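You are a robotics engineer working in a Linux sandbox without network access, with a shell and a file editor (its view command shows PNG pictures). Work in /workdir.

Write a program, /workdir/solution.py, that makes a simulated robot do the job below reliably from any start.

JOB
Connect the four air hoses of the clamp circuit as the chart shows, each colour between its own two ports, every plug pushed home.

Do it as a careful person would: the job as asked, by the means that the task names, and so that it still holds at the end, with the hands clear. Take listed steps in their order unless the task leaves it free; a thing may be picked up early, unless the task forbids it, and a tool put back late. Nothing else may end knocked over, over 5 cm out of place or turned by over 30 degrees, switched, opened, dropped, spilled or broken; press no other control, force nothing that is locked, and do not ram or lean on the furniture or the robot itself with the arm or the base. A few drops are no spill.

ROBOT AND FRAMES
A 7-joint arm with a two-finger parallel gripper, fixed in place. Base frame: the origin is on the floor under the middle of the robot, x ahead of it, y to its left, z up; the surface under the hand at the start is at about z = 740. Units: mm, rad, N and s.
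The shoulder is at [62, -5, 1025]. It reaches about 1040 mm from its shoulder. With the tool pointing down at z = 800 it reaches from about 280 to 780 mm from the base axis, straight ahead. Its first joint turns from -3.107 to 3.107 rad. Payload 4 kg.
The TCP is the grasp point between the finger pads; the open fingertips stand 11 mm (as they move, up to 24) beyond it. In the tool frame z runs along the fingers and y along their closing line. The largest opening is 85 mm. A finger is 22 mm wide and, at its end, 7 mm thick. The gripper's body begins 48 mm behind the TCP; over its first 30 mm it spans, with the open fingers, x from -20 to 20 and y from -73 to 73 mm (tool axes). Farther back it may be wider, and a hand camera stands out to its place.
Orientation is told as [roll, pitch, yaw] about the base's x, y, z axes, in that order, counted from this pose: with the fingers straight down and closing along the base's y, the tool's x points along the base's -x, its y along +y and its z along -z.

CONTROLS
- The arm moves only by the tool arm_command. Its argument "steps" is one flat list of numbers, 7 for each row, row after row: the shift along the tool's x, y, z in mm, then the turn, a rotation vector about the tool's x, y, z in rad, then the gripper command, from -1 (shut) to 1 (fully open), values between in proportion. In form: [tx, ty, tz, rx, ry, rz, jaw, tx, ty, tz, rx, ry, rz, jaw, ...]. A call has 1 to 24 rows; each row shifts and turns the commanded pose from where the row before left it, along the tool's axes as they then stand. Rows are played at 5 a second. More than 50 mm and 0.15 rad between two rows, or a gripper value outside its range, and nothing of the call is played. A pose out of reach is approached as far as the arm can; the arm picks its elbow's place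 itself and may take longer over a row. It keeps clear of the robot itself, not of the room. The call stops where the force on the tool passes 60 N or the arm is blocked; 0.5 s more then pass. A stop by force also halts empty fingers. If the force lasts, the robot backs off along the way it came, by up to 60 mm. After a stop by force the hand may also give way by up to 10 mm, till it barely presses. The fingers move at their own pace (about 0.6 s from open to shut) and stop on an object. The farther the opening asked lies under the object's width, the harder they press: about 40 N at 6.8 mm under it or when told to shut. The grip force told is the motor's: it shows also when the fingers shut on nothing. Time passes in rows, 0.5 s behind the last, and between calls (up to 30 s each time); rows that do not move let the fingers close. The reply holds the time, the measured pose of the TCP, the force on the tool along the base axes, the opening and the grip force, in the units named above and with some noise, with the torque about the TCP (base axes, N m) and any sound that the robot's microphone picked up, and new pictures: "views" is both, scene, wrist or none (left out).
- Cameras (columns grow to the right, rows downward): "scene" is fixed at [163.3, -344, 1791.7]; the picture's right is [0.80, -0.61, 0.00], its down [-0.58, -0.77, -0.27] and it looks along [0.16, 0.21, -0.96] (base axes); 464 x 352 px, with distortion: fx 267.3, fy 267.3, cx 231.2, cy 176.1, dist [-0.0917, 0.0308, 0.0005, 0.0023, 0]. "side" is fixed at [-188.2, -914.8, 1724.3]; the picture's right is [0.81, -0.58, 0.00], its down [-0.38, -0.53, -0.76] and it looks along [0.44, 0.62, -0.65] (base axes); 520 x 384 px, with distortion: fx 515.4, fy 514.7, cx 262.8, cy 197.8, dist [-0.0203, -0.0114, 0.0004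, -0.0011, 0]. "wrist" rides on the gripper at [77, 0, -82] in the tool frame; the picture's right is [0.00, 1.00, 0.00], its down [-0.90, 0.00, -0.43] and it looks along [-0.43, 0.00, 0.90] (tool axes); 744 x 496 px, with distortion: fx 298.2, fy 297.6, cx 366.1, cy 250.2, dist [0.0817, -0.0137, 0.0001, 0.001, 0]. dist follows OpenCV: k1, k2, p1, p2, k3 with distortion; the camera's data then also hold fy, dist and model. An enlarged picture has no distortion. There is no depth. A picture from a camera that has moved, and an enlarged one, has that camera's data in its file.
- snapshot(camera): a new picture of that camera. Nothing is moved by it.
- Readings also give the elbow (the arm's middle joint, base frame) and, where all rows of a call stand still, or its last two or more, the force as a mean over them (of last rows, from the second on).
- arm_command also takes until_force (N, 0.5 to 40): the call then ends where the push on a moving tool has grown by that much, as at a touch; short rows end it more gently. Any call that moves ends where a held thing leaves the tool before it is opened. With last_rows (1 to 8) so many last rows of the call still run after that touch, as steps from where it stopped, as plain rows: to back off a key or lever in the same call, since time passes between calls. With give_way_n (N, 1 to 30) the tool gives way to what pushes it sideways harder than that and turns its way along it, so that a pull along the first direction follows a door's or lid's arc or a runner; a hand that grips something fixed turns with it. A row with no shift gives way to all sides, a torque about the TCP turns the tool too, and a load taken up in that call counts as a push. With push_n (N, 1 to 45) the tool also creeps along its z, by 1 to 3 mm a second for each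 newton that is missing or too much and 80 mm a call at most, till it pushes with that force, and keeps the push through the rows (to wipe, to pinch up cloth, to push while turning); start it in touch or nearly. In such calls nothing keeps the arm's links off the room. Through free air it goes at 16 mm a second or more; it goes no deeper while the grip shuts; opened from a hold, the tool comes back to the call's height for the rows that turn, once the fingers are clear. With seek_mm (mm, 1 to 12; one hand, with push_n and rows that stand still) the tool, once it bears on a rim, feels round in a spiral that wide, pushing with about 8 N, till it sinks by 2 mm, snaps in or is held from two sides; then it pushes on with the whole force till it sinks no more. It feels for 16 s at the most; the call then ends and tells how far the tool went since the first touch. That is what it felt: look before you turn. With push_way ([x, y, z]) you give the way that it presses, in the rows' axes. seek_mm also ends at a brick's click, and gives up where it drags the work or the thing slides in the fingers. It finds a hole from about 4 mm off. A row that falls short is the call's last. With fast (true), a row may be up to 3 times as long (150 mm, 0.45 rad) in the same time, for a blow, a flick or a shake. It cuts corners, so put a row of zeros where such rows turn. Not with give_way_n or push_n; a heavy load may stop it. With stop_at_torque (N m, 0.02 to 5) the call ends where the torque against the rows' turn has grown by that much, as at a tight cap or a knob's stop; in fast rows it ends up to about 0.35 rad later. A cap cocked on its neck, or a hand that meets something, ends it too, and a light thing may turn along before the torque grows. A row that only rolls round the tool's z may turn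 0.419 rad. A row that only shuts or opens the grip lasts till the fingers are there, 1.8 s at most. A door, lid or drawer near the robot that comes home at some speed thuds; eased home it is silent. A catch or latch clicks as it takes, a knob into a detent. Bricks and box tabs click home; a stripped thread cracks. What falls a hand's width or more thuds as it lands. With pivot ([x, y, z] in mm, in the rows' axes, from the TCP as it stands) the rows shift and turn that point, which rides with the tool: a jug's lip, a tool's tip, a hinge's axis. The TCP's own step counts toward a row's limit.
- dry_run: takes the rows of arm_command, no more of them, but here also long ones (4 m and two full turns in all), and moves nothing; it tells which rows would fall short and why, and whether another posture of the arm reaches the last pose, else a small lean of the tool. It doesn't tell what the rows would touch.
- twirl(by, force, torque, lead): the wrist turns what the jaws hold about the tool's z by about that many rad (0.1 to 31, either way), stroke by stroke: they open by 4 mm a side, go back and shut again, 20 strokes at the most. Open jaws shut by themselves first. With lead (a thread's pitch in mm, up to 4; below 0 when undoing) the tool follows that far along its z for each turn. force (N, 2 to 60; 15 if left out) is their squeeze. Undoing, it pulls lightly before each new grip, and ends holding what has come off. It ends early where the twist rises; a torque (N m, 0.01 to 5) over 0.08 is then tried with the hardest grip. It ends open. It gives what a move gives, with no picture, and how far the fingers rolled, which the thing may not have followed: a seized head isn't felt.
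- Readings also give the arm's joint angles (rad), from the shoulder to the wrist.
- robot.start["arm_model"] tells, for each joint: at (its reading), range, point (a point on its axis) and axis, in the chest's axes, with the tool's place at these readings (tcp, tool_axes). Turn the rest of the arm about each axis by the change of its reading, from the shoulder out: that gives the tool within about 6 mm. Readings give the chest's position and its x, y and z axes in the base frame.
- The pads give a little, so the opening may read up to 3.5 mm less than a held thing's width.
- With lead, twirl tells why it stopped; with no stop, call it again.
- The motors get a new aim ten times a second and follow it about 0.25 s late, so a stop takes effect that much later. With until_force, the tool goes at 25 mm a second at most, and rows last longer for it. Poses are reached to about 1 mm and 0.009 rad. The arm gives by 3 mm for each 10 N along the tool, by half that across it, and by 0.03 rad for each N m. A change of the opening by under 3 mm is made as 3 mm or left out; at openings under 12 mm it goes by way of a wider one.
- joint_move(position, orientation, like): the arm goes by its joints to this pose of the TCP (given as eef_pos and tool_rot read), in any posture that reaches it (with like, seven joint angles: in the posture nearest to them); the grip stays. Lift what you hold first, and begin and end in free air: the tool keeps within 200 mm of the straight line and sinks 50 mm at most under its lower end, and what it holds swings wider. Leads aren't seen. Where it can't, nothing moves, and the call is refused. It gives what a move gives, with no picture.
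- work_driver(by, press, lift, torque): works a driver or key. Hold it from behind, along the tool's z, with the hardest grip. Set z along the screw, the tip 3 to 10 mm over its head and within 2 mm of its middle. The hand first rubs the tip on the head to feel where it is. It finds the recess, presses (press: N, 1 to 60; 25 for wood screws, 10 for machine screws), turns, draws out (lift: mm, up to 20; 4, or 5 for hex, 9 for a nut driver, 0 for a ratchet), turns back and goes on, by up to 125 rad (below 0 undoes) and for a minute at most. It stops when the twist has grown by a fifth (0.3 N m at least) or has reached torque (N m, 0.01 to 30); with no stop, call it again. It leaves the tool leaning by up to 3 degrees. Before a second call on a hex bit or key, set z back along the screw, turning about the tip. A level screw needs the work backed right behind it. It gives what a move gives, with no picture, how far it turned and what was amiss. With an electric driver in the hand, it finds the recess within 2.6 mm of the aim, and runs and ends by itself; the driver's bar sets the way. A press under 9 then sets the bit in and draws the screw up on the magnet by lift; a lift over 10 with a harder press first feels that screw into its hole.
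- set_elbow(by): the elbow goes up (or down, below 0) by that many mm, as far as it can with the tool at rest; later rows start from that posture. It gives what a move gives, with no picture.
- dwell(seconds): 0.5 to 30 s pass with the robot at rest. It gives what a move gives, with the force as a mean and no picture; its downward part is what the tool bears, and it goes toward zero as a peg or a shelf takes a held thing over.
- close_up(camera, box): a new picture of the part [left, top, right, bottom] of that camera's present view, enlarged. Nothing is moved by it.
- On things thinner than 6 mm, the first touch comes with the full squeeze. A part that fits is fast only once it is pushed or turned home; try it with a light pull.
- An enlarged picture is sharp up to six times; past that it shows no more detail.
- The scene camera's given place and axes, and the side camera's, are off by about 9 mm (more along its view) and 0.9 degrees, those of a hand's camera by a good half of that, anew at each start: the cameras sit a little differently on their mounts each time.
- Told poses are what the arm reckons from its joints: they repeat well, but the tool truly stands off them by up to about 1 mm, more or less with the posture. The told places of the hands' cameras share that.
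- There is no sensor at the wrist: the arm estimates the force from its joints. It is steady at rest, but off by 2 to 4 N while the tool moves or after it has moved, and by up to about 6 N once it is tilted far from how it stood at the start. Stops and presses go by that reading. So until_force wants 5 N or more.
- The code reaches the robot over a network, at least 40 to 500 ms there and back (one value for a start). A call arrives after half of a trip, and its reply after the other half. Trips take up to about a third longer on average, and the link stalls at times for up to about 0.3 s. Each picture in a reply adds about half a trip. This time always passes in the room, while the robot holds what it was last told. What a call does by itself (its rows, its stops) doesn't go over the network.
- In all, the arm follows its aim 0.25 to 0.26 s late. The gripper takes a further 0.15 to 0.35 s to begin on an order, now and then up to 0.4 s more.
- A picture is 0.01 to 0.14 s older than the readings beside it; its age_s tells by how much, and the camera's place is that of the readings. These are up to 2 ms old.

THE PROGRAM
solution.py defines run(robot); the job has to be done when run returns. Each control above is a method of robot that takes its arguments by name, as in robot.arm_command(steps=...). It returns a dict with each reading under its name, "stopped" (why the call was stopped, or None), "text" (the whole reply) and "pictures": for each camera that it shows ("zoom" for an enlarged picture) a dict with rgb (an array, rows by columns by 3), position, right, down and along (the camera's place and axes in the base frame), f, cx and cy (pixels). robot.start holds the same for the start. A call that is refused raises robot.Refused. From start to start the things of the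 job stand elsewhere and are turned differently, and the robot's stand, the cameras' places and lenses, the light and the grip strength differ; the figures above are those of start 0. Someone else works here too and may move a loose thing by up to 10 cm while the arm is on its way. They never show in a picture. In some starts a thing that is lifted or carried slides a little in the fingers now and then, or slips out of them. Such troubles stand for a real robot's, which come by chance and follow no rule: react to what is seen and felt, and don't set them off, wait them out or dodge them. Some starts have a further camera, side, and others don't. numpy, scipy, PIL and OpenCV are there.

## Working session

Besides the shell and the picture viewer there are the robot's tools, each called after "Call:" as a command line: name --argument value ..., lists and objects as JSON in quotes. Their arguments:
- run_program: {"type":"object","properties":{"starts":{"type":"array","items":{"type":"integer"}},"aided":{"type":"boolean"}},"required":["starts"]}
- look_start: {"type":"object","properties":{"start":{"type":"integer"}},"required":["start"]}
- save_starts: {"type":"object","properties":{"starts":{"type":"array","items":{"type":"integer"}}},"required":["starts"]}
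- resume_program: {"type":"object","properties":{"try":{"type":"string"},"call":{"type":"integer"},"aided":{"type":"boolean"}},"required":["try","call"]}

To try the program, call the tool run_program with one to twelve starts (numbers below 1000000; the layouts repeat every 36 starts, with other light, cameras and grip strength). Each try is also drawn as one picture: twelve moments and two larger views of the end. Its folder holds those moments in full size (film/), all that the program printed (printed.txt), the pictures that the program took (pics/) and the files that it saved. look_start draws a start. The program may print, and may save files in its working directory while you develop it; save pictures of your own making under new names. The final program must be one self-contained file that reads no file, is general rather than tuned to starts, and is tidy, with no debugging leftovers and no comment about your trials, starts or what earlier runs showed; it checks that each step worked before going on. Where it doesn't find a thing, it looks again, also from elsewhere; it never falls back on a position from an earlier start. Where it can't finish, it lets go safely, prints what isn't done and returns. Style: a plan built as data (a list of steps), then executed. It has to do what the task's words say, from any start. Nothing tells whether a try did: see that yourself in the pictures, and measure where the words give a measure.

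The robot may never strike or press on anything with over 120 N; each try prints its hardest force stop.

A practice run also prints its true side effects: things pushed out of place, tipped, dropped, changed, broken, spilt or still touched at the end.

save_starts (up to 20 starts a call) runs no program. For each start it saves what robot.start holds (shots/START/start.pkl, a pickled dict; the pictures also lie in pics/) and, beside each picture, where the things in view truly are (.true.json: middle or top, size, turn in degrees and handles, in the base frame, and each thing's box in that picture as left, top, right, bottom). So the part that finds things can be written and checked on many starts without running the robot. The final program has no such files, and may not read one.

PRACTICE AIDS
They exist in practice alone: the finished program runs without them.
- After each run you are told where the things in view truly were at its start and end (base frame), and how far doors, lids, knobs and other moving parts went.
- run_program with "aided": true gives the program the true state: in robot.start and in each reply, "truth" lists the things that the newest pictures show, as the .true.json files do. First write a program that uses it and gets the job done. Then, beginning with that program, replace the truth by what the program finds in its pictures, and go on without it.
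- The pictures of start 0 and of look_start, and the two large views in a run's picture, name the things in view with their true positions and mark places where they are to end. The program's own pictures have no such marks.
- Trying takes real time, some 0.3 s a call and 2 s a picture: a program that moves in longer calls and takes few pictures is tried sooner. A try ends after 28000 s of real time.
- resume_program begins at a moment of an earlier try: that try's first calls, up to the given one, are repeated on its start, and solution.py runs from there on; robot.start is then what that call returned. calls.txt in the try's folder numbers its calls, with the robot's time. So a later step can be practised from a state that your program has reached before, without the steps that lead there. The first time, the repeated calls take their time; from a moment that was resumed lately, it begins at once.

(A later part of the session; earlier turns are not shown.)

```bash
cd /workdir; ls; ls runs | tail -20; wc -l src/*.py; cat show.sh; cat build.sh
```

```text
build.sh
cal0.pkl
core.py
dv.py
ed.py
exp_head.py
g2.py
g3.py
geo1.py
held.pkl
hv.py
k1.py
k2.py
lib.py
lm.py
mont.py
pics
runs
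shots
show.sh
solution.py
src
src_v1
src_v2
start0
t1.py
t10.py
t11.py
t12.py
t13.py
t14.py
t15.py
t16.py
t17.py
t18.py
t19.py
t2.py
t20.py
t21.py
t22.py
t23.py
t24.py
t25.py
t26.py
t27.py
t3.py
t4.py
t5.py
t6.py
t7.py
t8.py
t9.py
v
017_start14
017_start18
017_start19
017_start6
018_start1
018_start14
018_start18
018_start6
019_start0
019_start12
019_start19
019_start2
020_start10
020_start11
020_start3
020_start4
020_start5
020_start7
020_start8
020_start9
  272 src/a_base.py
  120 src/b_board.py
  326 src/c_plugs.py
  136 src/d_room.py
  112 src/dev.py
  100 src/e_arm.py
  381 src/f_plan.py
  388 src/g_job.py
   22 src/x1.py
   38 src/x_survey.py
 1895 total
#!/bin/bash
# show.sh dir : compact log
grep -v -E "TROUBLE in (advance|travel)|  held | picked |  seated" $1/log.txt | sed -E 's/ +/ /g; s/\[ /[/g; s/ tilt 90//g; s/stopped: stopped in row/stop/; s/arm_command//' | cut -c1-${2:-170}
#!/bin/bash
# build.sh [dev]
cd /workdir
cat src/a_base.py src/b_board.py src/c_plugs.py src/d_room.py src/e_arm.py src/f_plan.py src/g_job.py > core.py
cp core.py solution.py
if [ -n "$1" ]; then cat src/$1.py >> solution.py; fi
python3 -c "import solution"
```

```bash
cd /workdir; cat src/g_job.py
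```

```text
# ------------------------------------------------------------------ the job
PUSH_LIMIT, SNAG = 48.0, 15.0             # N: the hardest push on a plug, the hardest pull on a hose
ON_SLEEVE, ON_HOSE = (12.5, 17.0), (1.0, 7.0)                          # what the opening reads
TRIES = 10                                # moves for each plug


class Job:
    """The steps of the job and what is known about the bench."""

    def __init__(self, robot):
        self.arm = Arm(robot)
        self.joints = self.arm.joints
        self.column = self.joints.points[1]
        self.room = None
        self.colours = None               # a hose's two ports -> its colour
        self.taken = self.held = None     # the gripped plug in the tool frame, when taken and when last seen
        self.trail = []                   # tool poses since the last pick
        self.hints = {}                   # colour -> where its loose plugs were last

    # ---- getting about
    def travel(self, q, exactly=True):
        """Over the things on the bench to this posture."""
        arm, room = self.arm, self.room
        count = 2 + int(np.abs(q - arm.q).max() / 0.12)
        line = self.joints.forward(np.linspace(arm.q, q, count))[0]
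        line[0] = arm.tool
        for height in (200, 170, 140) if room else ():
            over = line.copy()
            over[:, 2, 3] = over[:, 2, 3].clip(room.bench + height)
            way = cut_up([line[0], *over, line[-1]], 45, 0.14)
            trail, margin = self.joints.follow(arm.q[None], way[None])
            if (margin[0] > min(0.02, self.joints.margin(arm.q) - 0.02) and np.abs(trail[0, -1] - q).max() < 1.3
                    and np.min(room.clearance(way[2::2], arm.opening), initial=99) > 15
                    and room.arm_clearance(self.joints.forward(trail[0])[1]).min() > 8):
                arm.move(*way, stride=46)
                break
        if gap(arm.tool, line[-1])[0] > 10 or np.abs(arm.q - q).max() > (0.15 if exactly else 0.7):
            if not arm.swing(q):
                raise Trouble("the arm did not get where it was sent")

    def go_to_see(self, target, lean, distance, roll=None):
        """Brings the camera to look at the target, leaning from straight down. Tells whether it can."""
        rolls = (bearing(target - self.column) if roll is None else roll) + np.array([0, 0.4, -0.4, 0.9, -0.9])
        for share in (1.0, 0.7, 0.4):
            direction = unit(share * np.r_[lean, 0] - UP)
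            goals = np.array([self.arm.sight_pose(target, direction, distance, r) for r in rolls])
            if self.room and self.room.seated:
                goals[:, :3, 3] += np.outer((self.room.bench + 190 - goals[:, 2, 3]).clip(0), direction / direction[2])
            options = []
            for swivel in SWIVELS:
                q, margin = self.joints.solve(goals, swivel)
                cost = np.abs(rolls - rolls[0]) + abs(swivel) + 3 * (0.3 - margin).clip(0)
                options += [(cost[i], i, q[i]) for i in np.nonzero(margin > 0.08)[0]]
            for _, i, q in sorted(options, key=lambda option: option[0]):
                if not self.room or np.min(self.room.clearance(goals[i:i + 1], self.arm.opening)) > 25:
                    self.travel(q, exactly=False)
                    return True
        return False

    def withdraw(self):
        """Opens the fingers a little and takes the hand up, clear of the hoses."""
        arm = self.arm
        arm.grip(GRIP_OPENING)
        if self.room and (rise := self.room.bench + 190 - arm.tool[2, 3]) > 0:
            arm.move(backed(arm.tool, 25), raised(arm.tool, max(30, rise)), stride=15)

    # ---- the board
    def survey(self):
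        """Finds the board and calibrates the hand camera on its ports."""
        ahead = 0.5 * bearing(self.arm.tool[:3, 3]) - 0.2
        for turned, radius in itertools.product((0, -0.6, 0.6, -1.2, 1.2), (460, 600)):
            if self.go_to_see(radius * heading(ahead + turned) + BENCH_Z * UP, (0, 0), 400):
                views = [self.arm.look()]
                board, count = match_board(ring_places(views[0], BENCH_Z + PORT_HEIGHT))
                if count >= 5 and self.measure_board(board, views):
                    return
                self.room = None
        raise Trouble("the board was not found")

    def measure_board(self, board, views):
        self.room = Room(board, {}, self.column)
        for place, lean, distance, roll in SURVEY_VIEWS:
            if self.go_to_see(carried(board, place), board[:2, :2] @ lean, distance, bearing(board[:3, 0]) + roll):
                views.append(self.arm.look())
        result = calibrate(views, board)
        if result is None:
            return False
        self.arm.fix, board, ports = result
        self.room = room = Room(board, ports, self.column)
        for view in views:
            view.camera = view.told @ self.arm.fix
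        for colour in HUES:
            self.take_hint(colour, views[::-1])
            flat = np.concatenate([view.at_height(Tint(view, colour, board).ridge(), room.bench + HOSE_RADIUS)
                                   for view in views[-2:]])
            room.hoses[colour] = thinned(flat[room.is_open(flat, 10) & (room.distance(flat, False) > 15)])
        return True

    def read_chart(self):
        """Learns from the chart's legend which colour goes between which ports."""
        board = self.room.board
        middle = carried(board, np.mean(list(LEGEND.values()), axis=0))
        for lean, distance in itertools.product(((0.4, 0), (0.4, 0.4), (0.4, -0.4)), (330, 420)):
            if self.go_to_see(middle, board[:2, :2] @ lean, distance, bearing(board[:3, 0])):
                self.colours = read_legend(self.arm.look(), board)
                if self.colours:
                    return
        raise Trouble("the chart could not be read")

    # ---- finding plugs
    def take_hint(self, colour, views):
        """Notes where the first of the views that shows loose plugs of this colour has them."""
        room = self.room
        for view in views:
            pixels = Tint(view, colour, room.board).blobs(room.bench + 10)
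            for port in room.seated:
                seated = room.home(port).middle
                pixels = pixels[np.linalg.norm(pixels - view.pixels(seated), axis=1) * view.depth(seated) / view.f[0] > 13]
            places = view.at_height(pixels, room.bench + 10)
            if len(places := places[room.is_open(places)]):
                self.hints[colour] = places[np.linalg.norm(places - places[0], axis=1) < 150].mean(axis=0)
                return True
        return False

    def observe(self, target, slant=0.33):
        """Looks at the target from three sides and learns how the hoses lie there. Gives each colour's tints."""
        room, out, views = self.room, (target - self.column)[:2], []
        for angle in (2.1, 0, -2.1):
            lean = unit(out) * np.clip((np.linalg.norm(out) - 520) / 800, -0.3, 0.3)
            if self.go_to_see(target, lean + slant * heading(bearing(out) + angle)[:2], 300):
                views.append(self.arm.look_closely(target, 150))
        tints = {colour: [Tint(view, colour, room.board) for view in views] for colour in HUES}
        for colour, cloud in room.hoses.items() if len(views) > 1 else ():
            in_sight = np.all([view.shows(view.pixels(cloud)) for view in views], axis=0)
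            cloud = np.r_[cloud[~in_sight], hose_points(tints[colour], room.board)]
            room.hoses[colour] = cloud[room.is_open(cloud)]
        return tints

    def loose_plugs(self, tints):
        room = self.room
        return [room.settled(plug) for plug in find_plugs(tints, room.board)
                if not any(room.stands_in(plug, port) for port in room.seated)]

    def locate(self, colour, anchor):
        """The loose plugs of this colour, none if only its hose is seen, and the pictures' tints."""
        room = self.room
        for search in [None, None, *SEARCH_VIEWS]:
            if search and self.go_to_see(carried(room.board, search), (0, 0), 420):
                self.take_hint(colour, [self.arm.look()])
            if colour not in self.hints:
                continue
            tints = self.observe(self.hints.pop(colour))
            if plugs := self.loose_plugs(tints[colour])[:2 if anchor is None else 1]:
                self.hints[colour] = np.mean([plug.middle for plug in plugs], axis=0)
                room.loose = [plug for other in HUES if other != colour for plug in self.loose_plugs(tints[other])]
                for plug in plugs:
                    cloud = room.hoses[colour]
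                    room.hoses[colour] = cloud[rod_distance(cloud, plug.at(-15), plug.at(20)) > 13]
                return plugs, tints[colour]
            if not search:
                self.take_hint(colour, [tint.view for tint in tints[colour]])
        if anchor is not None:
            self.observe(anchor)
        if len(cloud := room.hoses[colour]) < 20:
            raise Trouble("it was not found")
        self.observe(cloud.mean(axis=0))
        return [], []

    def inspect(self, planner):
        """Tells whether both plugs of a hose are home. One that stands too high is pushed again."""
        room, colour = self.room, planner.colour
        tints = self.observe(np.mean([room.home(port).middle for port in planner.ports], axis=0), slant=0.95)[colour]
        if not tints:
            raise Trouble("its ports cannot be looked at")
        for port in planner.ports:
            height = height_over(room.home(port), tints)
            if height is None:
                self.hints[colour] = room.home(port).middle
                del room.seated[port]
                raise Trouble(f"its plug is not in {port}")
            if height > 2.8:
                grasp = planner.finishing(port, height)
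                self.pick(colour, grasp)
                self.push_home(colour, grasp, port, False)
                return False
        return True

    # ---- handling a plug
    def pick(self, colour, grasp, tints=()):
        """Takes the hose or the plug; a plug that was found in these tints gets a last look from just over it."""
        arm, room = self.arm, self.room
        arm.opening = GRIP_OPENING
        self.travel(grasp.q_high)
        if not arm.move(backed(grasp.tool, HOVER), stride=25):
            raise Trouble("the way down to it is blocked")
        goal = backed(grasp.tool, -1.5 if grasp.stub else 0)
        if tints and not grasp.stub:
            close = Tint(arm.look_closely(grasp.plug.middle, 35), colour, room.board)
            plug, _ = fit_sleeve(grasp.plug, [*tints, close, close], (3, 1.5, 1))
            if agreement(plug, close) < 0.4 or plug.off(grasp.plug)[0] > 5:
                raise Trouble("the plug is not seen where it was")
            goal = pose_holding(grasp.held, room.settled(plug), grasp.side)
        arm.move(backed(goal, 14))
        arm.move(goal, stride=5, touch=8)
        if gap(arm.tool, goal)[0] > 4:
            raise Trouble("the fingers met something on the way down")
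        arm.grip(0)
        short = (goal[:3, 3] - arm.tool[:3, 3]) @ goal[:3, :3]
        self.held = self.taken = Plug(grasp.held.middle + short * [1, 0, 1], grasp.held.axis)
        self.check_grip(ON_HOSE if grasp.stub else ON_SLEEVE)
        self.trail = [arm.tool]
        room.hoses[colour] = np.zeros((0, 3))

    def check_grip(self, widths=ON_SLEEVE):
        if not widths[0] < self.arm.reading["grip_width"] < widths[1]:
            raise Trouble("it is not between the fingers as it should be")

    def carry(self, colour, grasp, way):
        """Along the way, as long as the grip holds and the hose runs free."""
        for leg in np.split(way, range(LEG - 2, len(way), LEG)):
            arrived = self.arm.move(*leg, stride=28, touch=SNAG)
            self.hints[colour] = np.r_[carried(self.arm.tool, grasp.held.middle)[:2], self.room.bench + 10]
            self.check_grip(ON_HOSE if grasp.stub else ON_SLEEVE)
            if not arrived:
                raise Trouble("it caught on something")
            self.trail += list(leg)

    def look_at_held(self, colour):
        """Measures the plug between the fingers. Gives the picture, or None if the plug is hidden."""
        self.check_grip()
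        view = self.arm.look_closely(carried(self.arm.tool, self.taken.at(9)), 42)
        held = measure_held(self.taken, self.arm.tool_in(view), Tint(view, colour, self.room.board))
        self.held = held or self.held
        return held and view

    def bore_in(self, view, port):
        """The port's place, moved onto the line on which the picture shows its bore."""
        place = self.room.ports[port]
        pixel = view and bore_pixel(view, brass(view), place, 3)
        if pixel is None:
            return place
        ray = view.rays([pixel])[0]
        return view.eye + ray * ((place - view.eye) @ ray)

    def press(self, bore):
        """Pushes straight down, taking out side forces. Tells whether it snapped and how deep the stem got."""
        arm, rest = self.arm, self.arm.force
        load, snapped = np.zeros(3), False
        for _ in range(24):
            step = np.r_[0.25 * load[:2], -4 if load[2] < 20 else -2]
            arm.play([arm.row(step / 2)] * 2 + [np.zeros(6)])
            load, snapped = arm.force - rest, arm.heard("snap")
            depth = bore[2] - carried(arm.tool, self.held.at(STEM_END))[2]
            missed = (load[2] > 12 and depth < 1) or (load[2] > 28 and depth < 4)
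            if snapped or missed or load[2] > PUSH_LIMIT or depth > STEM_LENGTH + 2.5 or arm.reading["stopped"]:
                break
        for _ in range(3):
            if abs(load[2]) > 4:
                arm.play([arm.row(load * [0.15, 0.15, 0.55] / 2)] * 2 + [np.zeros(6)])
                load = arm.force - rest
        return snapped, depth

    def stem_pose(self, place, side):
        """The tool pose with the held plug's stem ending here, and the plug as upright as there is room for."""
        for share in (1.0, 0.6, 0.3, 0.0):
            axis = share * self.held.axis + (1 - share) * self.taken.axis
            tool = pose_holding(Plug(self.held.at(STEM_END), axis), Plug(place, -UP), side)
            if self.room.clearance(raised(tool, -20)[None], HOLD_OPENING)[1][0] > 4:
                break
        return tool

    def insert(self, colour, port):
        """From over the port: aims the stem at the bore and pushes it in. Tells whether the plug snapped home."""
        arm, side, bore = self.arm, -self.arm.tool[:3, 2], self.room.ports[port]
        towards = unit(side * [1, 1, 0])
        self.look_at_held(colour)
        for further, aside in ((0, 0), (0, 0), (2.5, 0), (-2.5, 0), (5, 0), (-5, 0), (0, 2), (0, -2)):
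            arm.move(self.stem_pose(bore + 7 * UP, side), stride=12, touch=10)
            bore = self.bore_in(self.look_at_held(colour), port)
            aim = bore + further * towards + aside * np.cross(UP, towards) + 3 * UP
            for _ in range(3):
                if np.linalg.norm(carried(arm.tool, self.held.at(STEM_END)) - aim) > 0.8:
                    arm.move(self.stem_pose(aim, side))
            snapped, depth = self.press(bore)
            self.check_grip()
            if snapped:
                return True
            if depth > 4 and self.look_at_held(colour) is not None:
                sleeve = self.held.moved(arm.tool).at(SLEEVE_HALF) - bore
                if np.linalg.norm(sleeve[:2]) < 3.5 and sleeve[2] < STEM_LENGTH - 3:
                    return False
            arm.move(raised(arm.tool, max(0, depth) + 4), stride=12)
        raise Trouble("the stem did not find the bore")

    def push_home(self, colour, grasp, port, snapped):
        """With the stem in the bore: takes a new grip and pushes till the plug is home, then lets go."""
        arm, room, side = self.arm, self.room, -self.arm.tool[:3, 2]
        home, self.trail = room.home(port), []
        room.seated[port] = colour
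        for _ in range(3):
            if snapped:
                break
            seen = self.look_at_held(colour)
            short = carried(arm.tool, self.held.middle)[2] - home.middle[2] if seen else 5.0
            if short < 1.3:
                break
            arm.grip(GRIP_OPENING)
            arm.move(raised(pose_holding(grasp.held, home, side), min(short, 7)))
            arm.grip(0)
            self.taken = self.held = grasp.held
            self.check_grip()
            snapped, _ = self.press(room.ports[port])
        arm.grip(GRIP_OPENING)
        arm.move(shifted(arm.tool, 45 * side), stride=12)

    def lay_down(self, goal):
        self.arm.move(goal, stride=6, touch=8)
        self.trail = []

    def put_back(self, colour):
        """Takes what the fingers still hold back to where it lay."""
        if self.trail and self.arm.reading["grip_width"] > ON_HOSE[0]:
            start = self.trail[0]
            if self.arm.move(*self.trail[:0:-1], backed(start, 25), touch=SNAG):
                self.hints[colour] = start[:3, 3]
                self.lay_down(raised(start, 1))
        self.trail = []

    def advance(self, planner):
        """Brings a plug of the planner's hose home, or to a better place for that."""
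        colour = planner.colour
        plugs, tints = self.locate(colour, planner.anchor)
        for plug, port in itertools.product(plugs, planner.free_ports):
            if self.room.stands_in(plug, port) and abs(plug.axis[2]) > 0.9:
                self.room.seated[port] = colour
                return
        move = planner.next_move(plugs)
        self.pick(colour, move.grasp, tints)
        if move.port is None:
            self.carry(colour, move.grasp, move.way[2:-4])
            self.lay_down(move.way[-1])
        else:
            self.carry(colour, move.grasp, move.way[2:-LEG])
            self.push_home(colour, move.grasp, move.port, self.insert(colour, move.port))
            planner.forget()
        if move.spot:
            self.hints[colour] = move.spot.middle

    def connect(self, *ports):
        """Sees to it that the hose for these two ports has a plug home in each."""
        colour = self.colours[ports]
        planner = Planner(self.room, self.joints, colour, ports)
        for _ in range(2 * TRIES):
            try:
                if planner.free_ports:
                    self.advance(planner)
                elif self.inspect(planner):
                    return
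            except Trouble as trouble:
                print(f"{colour} hose: {trouble}")
                self.put_back(colour)
            self.withdraw()
            if planner.rounds >= TRIES:
                break
        raise Trouble(f"the {colour} hose is not connected")


# Looks at the board: place and lean in the board frame, the camera's distance and roll.
SURVEY_VIEWS = [((40, -40, 58), (0, 0), 230, 0), ((40, -40, 58), (0, 0.5), 230, 1.5), ((40, -40, 58), (0.5, 0), 230, 0),
                ((40, -40, 58), (0, -0.5), 230, -1.5), ((0, 220, 0), (0.1, 0), 360, 0), ((0, -320, 0), (0.1, 0), 360, 0)]
SEARCH_VIEWS = [(0, -50, 0), (0, -350, 0), (0, 250, 0), (150, -50, 0), (100, -500, 0), (100, 380, 0)]

# The second round looks at every hose again and mends what the later ones disturbed.
PLAN = [(Job.survey,), (Job.read_chart,), *[(Job.connect, *ports) for ports in 2 * [*LEGEND]], (Job.withdraw,)]


def run(robot):
    job, undone = Job(robot), {}
    for step in PLAN:
        action, *arguments = step
        try:
            action(job, *arguments)
            undone.pop(step, None)
        except Trouble as trouble:
            undone[step] = trouble
            if job.colours is None:
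                break
    print("Not done: " + "; ".join(map(str, undone.values())) if undone else "All four hoses are connected.")
```

```bash
cd /workdir; cat src/a_base.py src/d_room.py
```

```text
"""Connect the four air hoses of the clamp circuit.

The hand camera finds the board and is calibrated on its ports. Each plug is then found in two
or more pictures, taken with a leaning hand, stood upright over its port and pushed home.
Units: mm, rad, N. Poses are 4 x 4 matrices in the base frame unless said otherwise.
"""
import collections
import copy
import functools
import itertools

import cv2
import numpy as np
from scipy import ndimage
from scipy.optimize import least_squares
from scipy.spatial.transform import Rotation

# ------------------------------------------------------------------ the parts
# Board frame: origin on the bench under port P, x towards the chart, y to the left, z up.
PORTS = {"AIR": (12, 120), "P": (0, 0), "A": (64, 26), "B": (64, -26),
         "IN": (0, -110), "OUT": (0, -165), "PUSH": (84, -100), "PULL": (84, -195)}
PORT_HEIGHT = 58.0
BENCH_Z = 740.0                       # first guess; measured from the ports
BENCH = ((-175, 490), (-700, 505))
SUPPLY = ((-23, 91), (87, 151), (0, 46))
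BRASS_PARTS = [((x - 11, x + 11), (y - 11, y + 11), (44, PORT_HEIGHT)) for x, y in PORTS.values()] + [
    ((-43, -24), (28, 40), (24, 37)), ((-43, -24), (-40, -28), (24, 37)),       # silencers
    ((-9, 7), (-210, -186), (24, 40))]                                          # throttle screw
BLOCKS = BRASS_PARTS + [
    SUPPLY,
    ((-46, 130), (-278, 180), (0, 13)),                                         # plate
    ((43, 86), (99, 143), (44, 58)),                                            # gauge
    ((-26, 87), (-53, 53), (0, 46)), ((86, 120), (-25, 25), (0, 50)),           # valve, its button
    ((-25, 23), (-189, -82), (0, 46)),                                          # throttle
    ((51, 103), (-211, -81), (0, 46)), ((72, 96), (-254, -210), (18, 42)),      # cylinder, its rod
    ((485, 560), (-700, 505), (0, 90))]                                         # back rail
SUPPLY_LINE = np.array([(88, 120, 26), (120, 120, 24), (141, 128, 14), (162, 149, 6), (190, 190, 5),
                        (215, 210, 5), (245, 222, 5), (300, 229, 5), (485, 238, 5)], float)
CHART_FOOT, CHART_TOP, CHART_SPAN = (240, 0), (385, 280), (-262, 162)
# The lines of the chart's legend, in the order of work, and where the colour swatch of each is.
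LEGEND = {("OUT", "PUSH"): (253, 122, 26), ("AIR", "P"): (267, 122, 53),
          ("B", "PULL"): (253, -72, 26), ("A", "IN"): (267, -72, 53)}

# A plug, along its axis from the middle of the coloured sleeve.
SLEEVE_RADIUS, SLEEVE_HALF, STEM_END, FERRULE_END = 7.5, 13.0, 26.0, -23.0
SHOULDER_RADIUS, FERRULE_RADIUS, NECK_RADIUS = 6.7, 5.0, 3.6
STEM_RADIUS, STEM_LENGTH = 3.0, STEM_END - SLEEVE_HALF
HOSE_RADIUS, HOSE_LENGTH = 2.0, 290.0
HUES = {"red": 2.5, "yellow": 44.5, "green": 135.0, "blue": 219.5}

UP = np.array([0.0, 0.0, 1.0])
TOOL_DOWN = np.diag([-1.0, 1.0, -1.0])


class Trouble(Exception):
    """A step did not work; the message says how."""


# ------------------------------------------------------------------ geometry
def unit(v):
    v = np.asarray(v, float)
    return v / np.maximum(np.linalg.norm(v, axis=-1, keepdims=True), 1e-12)


def heading(angle):
    return np.array([np.cos(angle), np.sin(angle), 0.0])


def bearing(vector):
    return np.arctan2(vector[1], vector[0])


def wrap(angle):
    return (angle + np.pi) % (2 * np.pi) - np.pi


def turn(vector):
    return Rotation.from_rotvec(vector).as_matrix()


def turn_of(matrix):
    return Rotation.from_matrix(matrix).as_rotvec()


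def pose(axes=np.eye(3), place=(0, 0, 0)):
    T = np.eye(4)
    T[:3, :3], T[:3, 3] = axes, place
    return T


def inverse(T):
    return pose(T[:3, :3].T, -T[:3, :3].T @ T[:3, 3])


def carried(T, points):
    return np.asarray(points, float) @ T[:3, :3].T + T[:3, 3]


def shifted(T, by):
    return pose(T[:3, :3], T[:3, 3] + by)


def across(axis, hint=UP):
    """The unit vector square to the axis that is nearest to the hint."""
    rest = hint - axis * (hint @ axis)
    return unit(rest) if np.linalg.norm(rest) > 1e-6 else across(axis, np.roll(hint, 1))


def between(A, B, shares):
    """Poses on the straight way from A to B."""
    shares = np.asarray(shares, float)[:, None]
    T = np.tile(np.eye(4), (len(shares), 1, 1))
    T[:, :3, :3] = A[:3, :3] @ turn(shares * turn_of(A[:3, :3].T @ B[:3, :3]))
    T[:, :3, 3] = A[:3, 3] + shares * (B[:3, 3] - A[:3, 3])
    return T


def gap(A, B):
    """Distance and angle between two poses."""
    return np.linalg.norm(B[:3, 3] - A[:3, 3]), np.linalg.norm(turn_of(A[:3, :3].T @ B[:3, :3]))


def cut_up(way, stride, angle):
    """A list of poses, cut into steps of at most this stride and angle (the first left out)."""
    steps = []
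    for A, B in zip(way, way[1:]):
        far, turned = gap(A, B)
        n = max(1, int(np.ceil(max(far / stride, turned / angle))))
        steps.extend(between(A, B, np.arange(1, n + 1) / n))
    return np.array(steps)


def tool_pose(reading):
    return pose(Rotation.from_euler("xyz", reading["tool_rot"]).as_matrix() @ TOOL_DOWN,
                reading["eef_pos"])


class Kinematics:
    """The arm's joints, for many postures at once."""

    def __init__(self, start):
        model = start["arm_model"]
        chest = pose(np.array(start["chest axes"], float).T, start["chest position"])
        self.at = np.array(model["at"])
        self.low, self.high = np.array(model["range"]).T
        self.points = carried(chest, model["point"])
        self.axes = unit(np.array(model["axis"]) @ chest[:3, :3].T)
        self.tool = chest @ pose(turn(turn_of(np.array(model["tool_axes"]).T)), model["tcp"])
        self.cross = np.cross(np.eye(3), self.axes[:, None, :])

    def forward(self, q):
        """Tool poses, joint places and joint axes."""
        R, t = np.tile(np.eye(3), (len(q), 1, 1)), np.zeros((len(q), 3))
        places, axes = np.empty((2, len(q), 7, 3))
        for i, K in enumerate(self.cross):
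            places[:, i], axes[:, i] = R @ self.points[i] + t, R @ self.axes[i]
            d = (q[:, i] - self.at[i])[:, None, None]
            R = R @ (np.eye(3) + np.sin(d) * K + (1 - np.cos(d)) * (K @ K))
            t = places[:, i] - R @ self.points[i]
        T = np.tile(np.eye(4), (len(q), 1, 1))
        T[:, :3, :3], T[:, :3, 3] = R @ self.tool[:3, :3], R @ self.tool[:3, 3] + t
        return T, places, axes

    def _step(self, q, goal, swivel=None):
        T, places, axes = self.forward(q)
        error = np.hstack([(goal[:, :3, 3] - T[:, :3, 3]) / 300,
                           turn_of(goal[:, :3, :3] @ T[:, :3, :3].transpose(0, 2, 1))])
        Jt = np.concatenate([np.cross(axes, T[:, None, :3, 3] - places) / 300, axes], axis=2)
        if swivel is not None:
            Jt[:, 2] = 0
        J = Jt.transpose(0, 2, 1)
        dq = (Jt @ np.linalg.solve(J @ Jt + 2e-4 * np.eye(6), error[..., None]))[..., 0]
        dq *= np.minimum(1, 0.5 / np.abs(dq).max(axis=1, keepdims=True).clip(1e-9))
        return q + dq, np.linalg.norm(error, axis=1)

    def margin(self, q):
        """How far the postures are from the joints' ends, a stretched elbow or wrist and the robot's back."""
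        ends = np.minimum(q - self.low, self.high - q).min(axis=-1)
        return np.min([ends, q[..., 3] - 0.25, q[..., 5] - 0.2, 2.5 - np.abs(q[..., 0])], axis=0)

    def solve(self, goals, swivel):
        """Elbow-up postures with the third joint at swivel, and their margins (below 0: none)."""
        wrist = goals[:, :3, 3] - 310 * goals[:, :3, 2] - self.points[0]
        q = np.tile([0.0, 0.7, 0.0, 1.4, 0.0, 1.0, 0.0], (len(goals), 1))
        q[:, 0], q[:, 2] = np.arctan2(wrist[:, 1], wrist[:, 0]), swivel
        T = self.forward(q)[0]
        q[:, 6] = -np.arctan2(np.sum(goals[:, :3, 0] * T[:, :3, 1], axis=1),
                              np.sum(goals[:, :3, 0] * T[:, :3, 0], axis=1))
        for _ in range(22):
            q, error = self._step(q, goals, swivel)
        q = wrap(q)
        return q, np.where((error < 2e-3) & (q[:, 1] > -0.5), self.margin(q), -1.0)

    def follow(self, q, ways):
        """Postures along ways (n, steps, 4, 4) as rows would move the arm, and their margins."""
        trail, margin = [], self.margin(q)
        for goal in ways.transpose(1, 0, 2, 3):
            before = q
            for _ in range(3):
                q, error = self._step(q, goal)
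            jerky = (error > 5e-3) | (np.abs(q - before).max(axis=1) > 0.7)
            margin = np.minimum(margin, np.where(jerky, -1.0, self.margin(q)))
            trail.append(q)
        return np.stack(trail, axis=1), margin


# ------------------------------------------------------------------ pictures
class View:
    """One picture with its camera; fix is the camera's true pose in its told frame."""

    def __init__(self, picture, fix=np.eye(4)):
        self.rgb = np.asarray(picture["rgb"], np.float32)
        axes = np.stack([picture["right"], picture["down"], picture["along"]], axis=1)
        self.told = pose(turn(turn_of(axes)), picture["position"])
        self.camera = self.told @ fix
        self.f = np.array([picture["f"], picture.get("fy", picture["f"])])
        self.middle = np.array([picture["cx"], picture["cy"]])
        self.dist = np.array(picture.get("dist", np.zeros(5)), float)
        self.size = np.array(self.rgb.shape[1::-1])

    @property
    def eye(self):
        return self.camera[:3, 3]

    def depth(self, points):
        return (np.asarray(points) - self.eye) @ self.camera[:3, 2]

    def pixels(self, points, camera=None):
        local = carried(inverse(self.camera if camera is None else camera), points)
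        x, y = np.moveaxis(local[..., :2] / local[..., 2:].clip(1.0), -1, 0).clip(-2, 2)
        k1, k2, p1, p2, k3 = self.dist
        r2 = x * x + y * y
        bend = 1 + r2 * (k1 + r2 * (k2 + r2 * k3))
        return np.stack([x * bend + 2 * p1 * x * y + p2 * (r2 + 2 * x * x),
                         y * bend + p1 * (r2 + 2 * y * y) + 2 * p2 * x * y], -1) * self.f + self.middle

    def rays(self, pixels):
        if not len(pixels):
            return np.zeros((0, 3))
        K = np.array([[self.f[0], 0, self.middle[0]], [0, self.f[1], self.middle[1]], [0, 0, 1]])
        flat = cv2.undistortPoints(np.asarray(pixels, float).reshape(-1, 1, 2), K, self.dist)[:, 0]
        return unit(np.c_[flat, np.ones(len(flat))] @ self.camera[:3, :3].T)

    def at_height(self, pixels, z):
        rays = self.rays(pixels)
        return self.eye + rays * ((z - self.eye[2]) / rays[:, 2])[:, None]

    def shows(self, pixels, rim=2):
        return np.all((pixels >= rim) & (pixels <= self.size - 1 - rim), axis=-1)


def sample(image, pixels):
    """The image's values at these pixels, interpolated; 0 outside."""
    flat = np.asarray(pixels, np.float32).reshape(-1, 2)
    grid = np.pad(flat, ((0, -len(flat) % 512), (0, 0))).reshape(-1, 512, 2)
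    values = cv2.remap(image, grid, None, cv2.INTER_LINEAR)
    return values.reshape(-1, *image.shape[2:])[:len(flat)].reshape(*np.shape(pixels)[:-1], *image.shape[2:])


def balanced(rgb):
    """The picture without its colour cast, judged by its grey parts."""
    few = rgb[::4, ::4].reshape(-1, 3)
    few = few[(few.min(axis=1) > 25) & (few.max(axis=1) < 245)]
    gain = np.ones(3, np.float32)
    for spread in (0.3, 0.15):
        even = few * gain
        grey = few[np.ptp(even, axis=1) < spread * even.max(axis=1)]
        if len(grey) > 100:
            gain = np.median(grey.mean(axis=1, keepdims=True) / grey, axis=0)
    return rgb * gain.astype(np.float32)


# ------------------------------------------------------------------ room for the hand
PAD_HALF = 11.0
HOLD_OPENING, GRIP_OPENING, WIDE_OPENING = 15.0, 25.0, 85.0


def fingertip(opening):
    """How far the fingertips stand beyond the TCP."""
    return 24.2 - 57.15 + np.sqrt(57.15 ** 2 - (opening / 2 - 5) ** 2)


def hand_boxes(opening):
    """The hand as boxes in the tool frame; the first four are the fingers."""
    half, tip = opening / 2, fingertip(opening)
    paired = [((-PAD_HALF, PAD_HALF), (half, half + 7.5), (tip - 36, tip)),
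              ((-7, 7), (half + 7.5, half + 14), (tip - 36, tip - 6)),
              ((-15, 15), (half + 1, half + 35), (-30, tip - 36)),
              ((-19, 19), (9, 50 + 0.6 * half), (-48, -30))]
    boxes = [(x, tuple(sorted(sign * np.array(y))), z) for x, y, z in paired for sign in (1, -1)]
    return boxes + [((-20, 20), (-63 - 0.24 * half, 63 + 0.24 * half), (-78, -48)),
                    ((-20, 20), (-46, 46), (-97, -78)),
                    ((-38, 38), (-18, 18), (-270, -97)), ((-29, 29), (-29, 29), (-270, -97)),
                    ((-18, 18), (-38, 38), (-270, -97)),
                    ((-54, -30), (-18, 18), (-122, -80)),
                    ((37, 70), (-6, 6), (-128, -103)), ((63, 101), (-18, 18), (-122, -82)),
                    ((35, 79), (-46, 46), (-168, -136))]


def skin(boxes, spacing):
    """Points all over the boxes' faces."""
    points = []
    for box in boxes:
        lines = [np.linspace(low, high, int(np.ceil((high - low) / spacing)) + 1) for low, high in box]
        grid = np.array(list(itertools.product(*lines)))
        points.append(grid[((grid == grid.min(axis=0)) | (grid == grid.max(axis=0))).any(axis=1)])
    return np.concatenate(points)


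@functools.cache
def hand_skin(opening):
    boxes = hand_boxes(opening)
    return skin(boxes[:4], 6), skin(boxes[4:], 15)


def box_distance(points, box):
    low, high = np.array(box, float).T
    out = np.maximum(low - points, points - high)
    return np.linalg.norm(out.clip(0), axis=-1) + out.max(axis=-1).clip(None, 0)


def rod_distance(points, a, b):
    share = ((points - a) @ (b - a) / np.sum((b - a) ** 2)).clip(0, 1)
    return np.linalg.norm(points - a - share[..., None] * (b - a), axis=-1)


def brushing(cloud, poses, opening):
    """For each tool pose, how many of these hose points the fingers and the rest of the hand meet."""
    cloud = cloud[box_distance(cloud, list(zip(poses[:, :3, 3].min(axis=0), poses[:, :3, 3].max(axis=0)))) < 190]
    local = np.einsum("nji,nkj->nki", poses[:, :3, :3], cloud - poses[:, None, :3, 3])
    local[..., 1] = np.abs(local[..., 1])
    fingers = ((-PAD_HALF, PAD_HALF), (8, opening / 2 + 8), (-12, fingertip(opening)))
    rest = np.min([box_distance(local, box) for box in hand_boxes(opening)[4:] if box[1][1] > 0], axis=0)
    return (box_distance(local, fingers) < 3).sum(axis=1), (rest < 2).sum(axis=1)


class Room:
    """What the hand has to keep clear of."""

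    REACH = 40.0                          # distances are told up to this

    def __init__(self, board, ports, column):
        self.board, self.ports, self.column = board, ports, column
        self.bench = board[2, 3]
        self.seated = {}                  # port name -> colour
        self.loose = []                   # plugs lying about, other than the one wanted
        self.hoses = {colour: np.zeros((0, 3)) for colour in HUES}

    def cloud(self, but=None):
        """The points on all hoses but this one."""
        return np.concatenate([points for colour, points in self.hoses.items() if colour != but])

    def home(self, port):
        """A plug as it stands when it is home in this port."""
        return Plug(self.ports[port] + SLEEVE_HALF * UP, -UP)

    def stands_in(self, plug, port):
        return rod_distance(plug.middle, *self.home(port).at([-10, 15])) < 8

    def is_open(self, points, rim=-30):
        """Whether these places are on the bench, this far from its edges, and not hidden by the chart."""
        x, y, _ = np.moveaxis(carried(inverse(self.board), points), -1, 0)
        on_chart = (x > CHART_FOOT[0]) & (y > CHART_SPAN[0] - 40) & (y < CHART_SPAN[1] + 40)
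        return (box_distance(np.stack([x, y], axis=-1), BENCH) < -rim) & ~on_chart

    def settled(self, plug, radius=SLEEVE_RADIUS):
        """The plug laid flat on the bench if it was measured nearly so."""
        if plug.middle[2] - self.bench - radius > 1.2 or abs(plug.axis[2]) > 0.2:
            return plug
        return Plug(np.r_[plug.middle[:2], self.bench + radius], plug.axis * [1, 1, 0])

    def distance(self, points, bench=True):
        """From each point to the nearest solid thing."""
        local = carried(inverse(self.board), points)
        nearest = np.minimum(self.REACH, local[..., 2]) if bench else np.full(local.shape[:-1], self.REACH)
        slope = np.subtract(CHART_TOP, CHART_FOOT)
        along, out = unit(slope), unit([-slope[1], slope[0]])
        side = local[..., ::2] - CHART_FOOT
        on_chart = np.stack([side @ along, local[..., 1], side @ out], axis=-1)
        nearest = np.minimum(nearest, box_distance(on_chart, ((0, np.hypot(*slope)), CHART_SPAN, (-60, 0))))
        nearest = np.minimum(nearest, rod_distance(points, self.column * [1, 1, 0], self.column) - 75)
        low = local[..., 2] < 100 + self.REACH
        found, inside, outside = nearest[low], local[low], points[low]
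        for box in BLOCKS:
            found = np.minimum(found, box_distance(inside, box))
        for a, b in itertools.pairwise(SUPPLY_LINE):
            found = np.minimum(found, rod_distance(inside, a, b) - 5)
        for plug in self.loose + [self.home(port) for port in self.seated]:
            found = np.minimum(found, rod_distance(outside, plug.at(-17), plug.at(19)) - SLEEVE_RADIUS)
        nearest[low] = found
        return nearest

    def clearance(self, poses, opening):
        """For each tool pose, how far the fingers (bench aside) and the rest are from solid things."""
        fingers, rest = (np.einsum("nij,kj->nki", poses[:, :3, :3], points) + poses[:, None, :3, 3]
                         for points in hand_skin(opening))
        under = fingers[..., 2].min(axis=1) < self.bench - 0.5
        return np.where(under, -1, self.distance(fingers, False).min(axis=1)), self.distance(rest).min(axis=1)

    def arm_clearance(self, places):
        """How far forearm and wrist are from solid things, from the joints' places."""
        shares = np.linspace(0, 1, 5)[:, None]
        points = np.concatenate([places[:, None, a] + shares * (places[:, None, b] - places[:, None, a])
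                                 for a, b in ((3, 5), (5, 6))], axis=1)
        around = 52 * np.concatenate([np.eye(3), -np.eye(3), unit(corners([(-1, 1)] * 3))])
        return self.distance(points[:, :, None] + around).min(axis=(1, 2))
```

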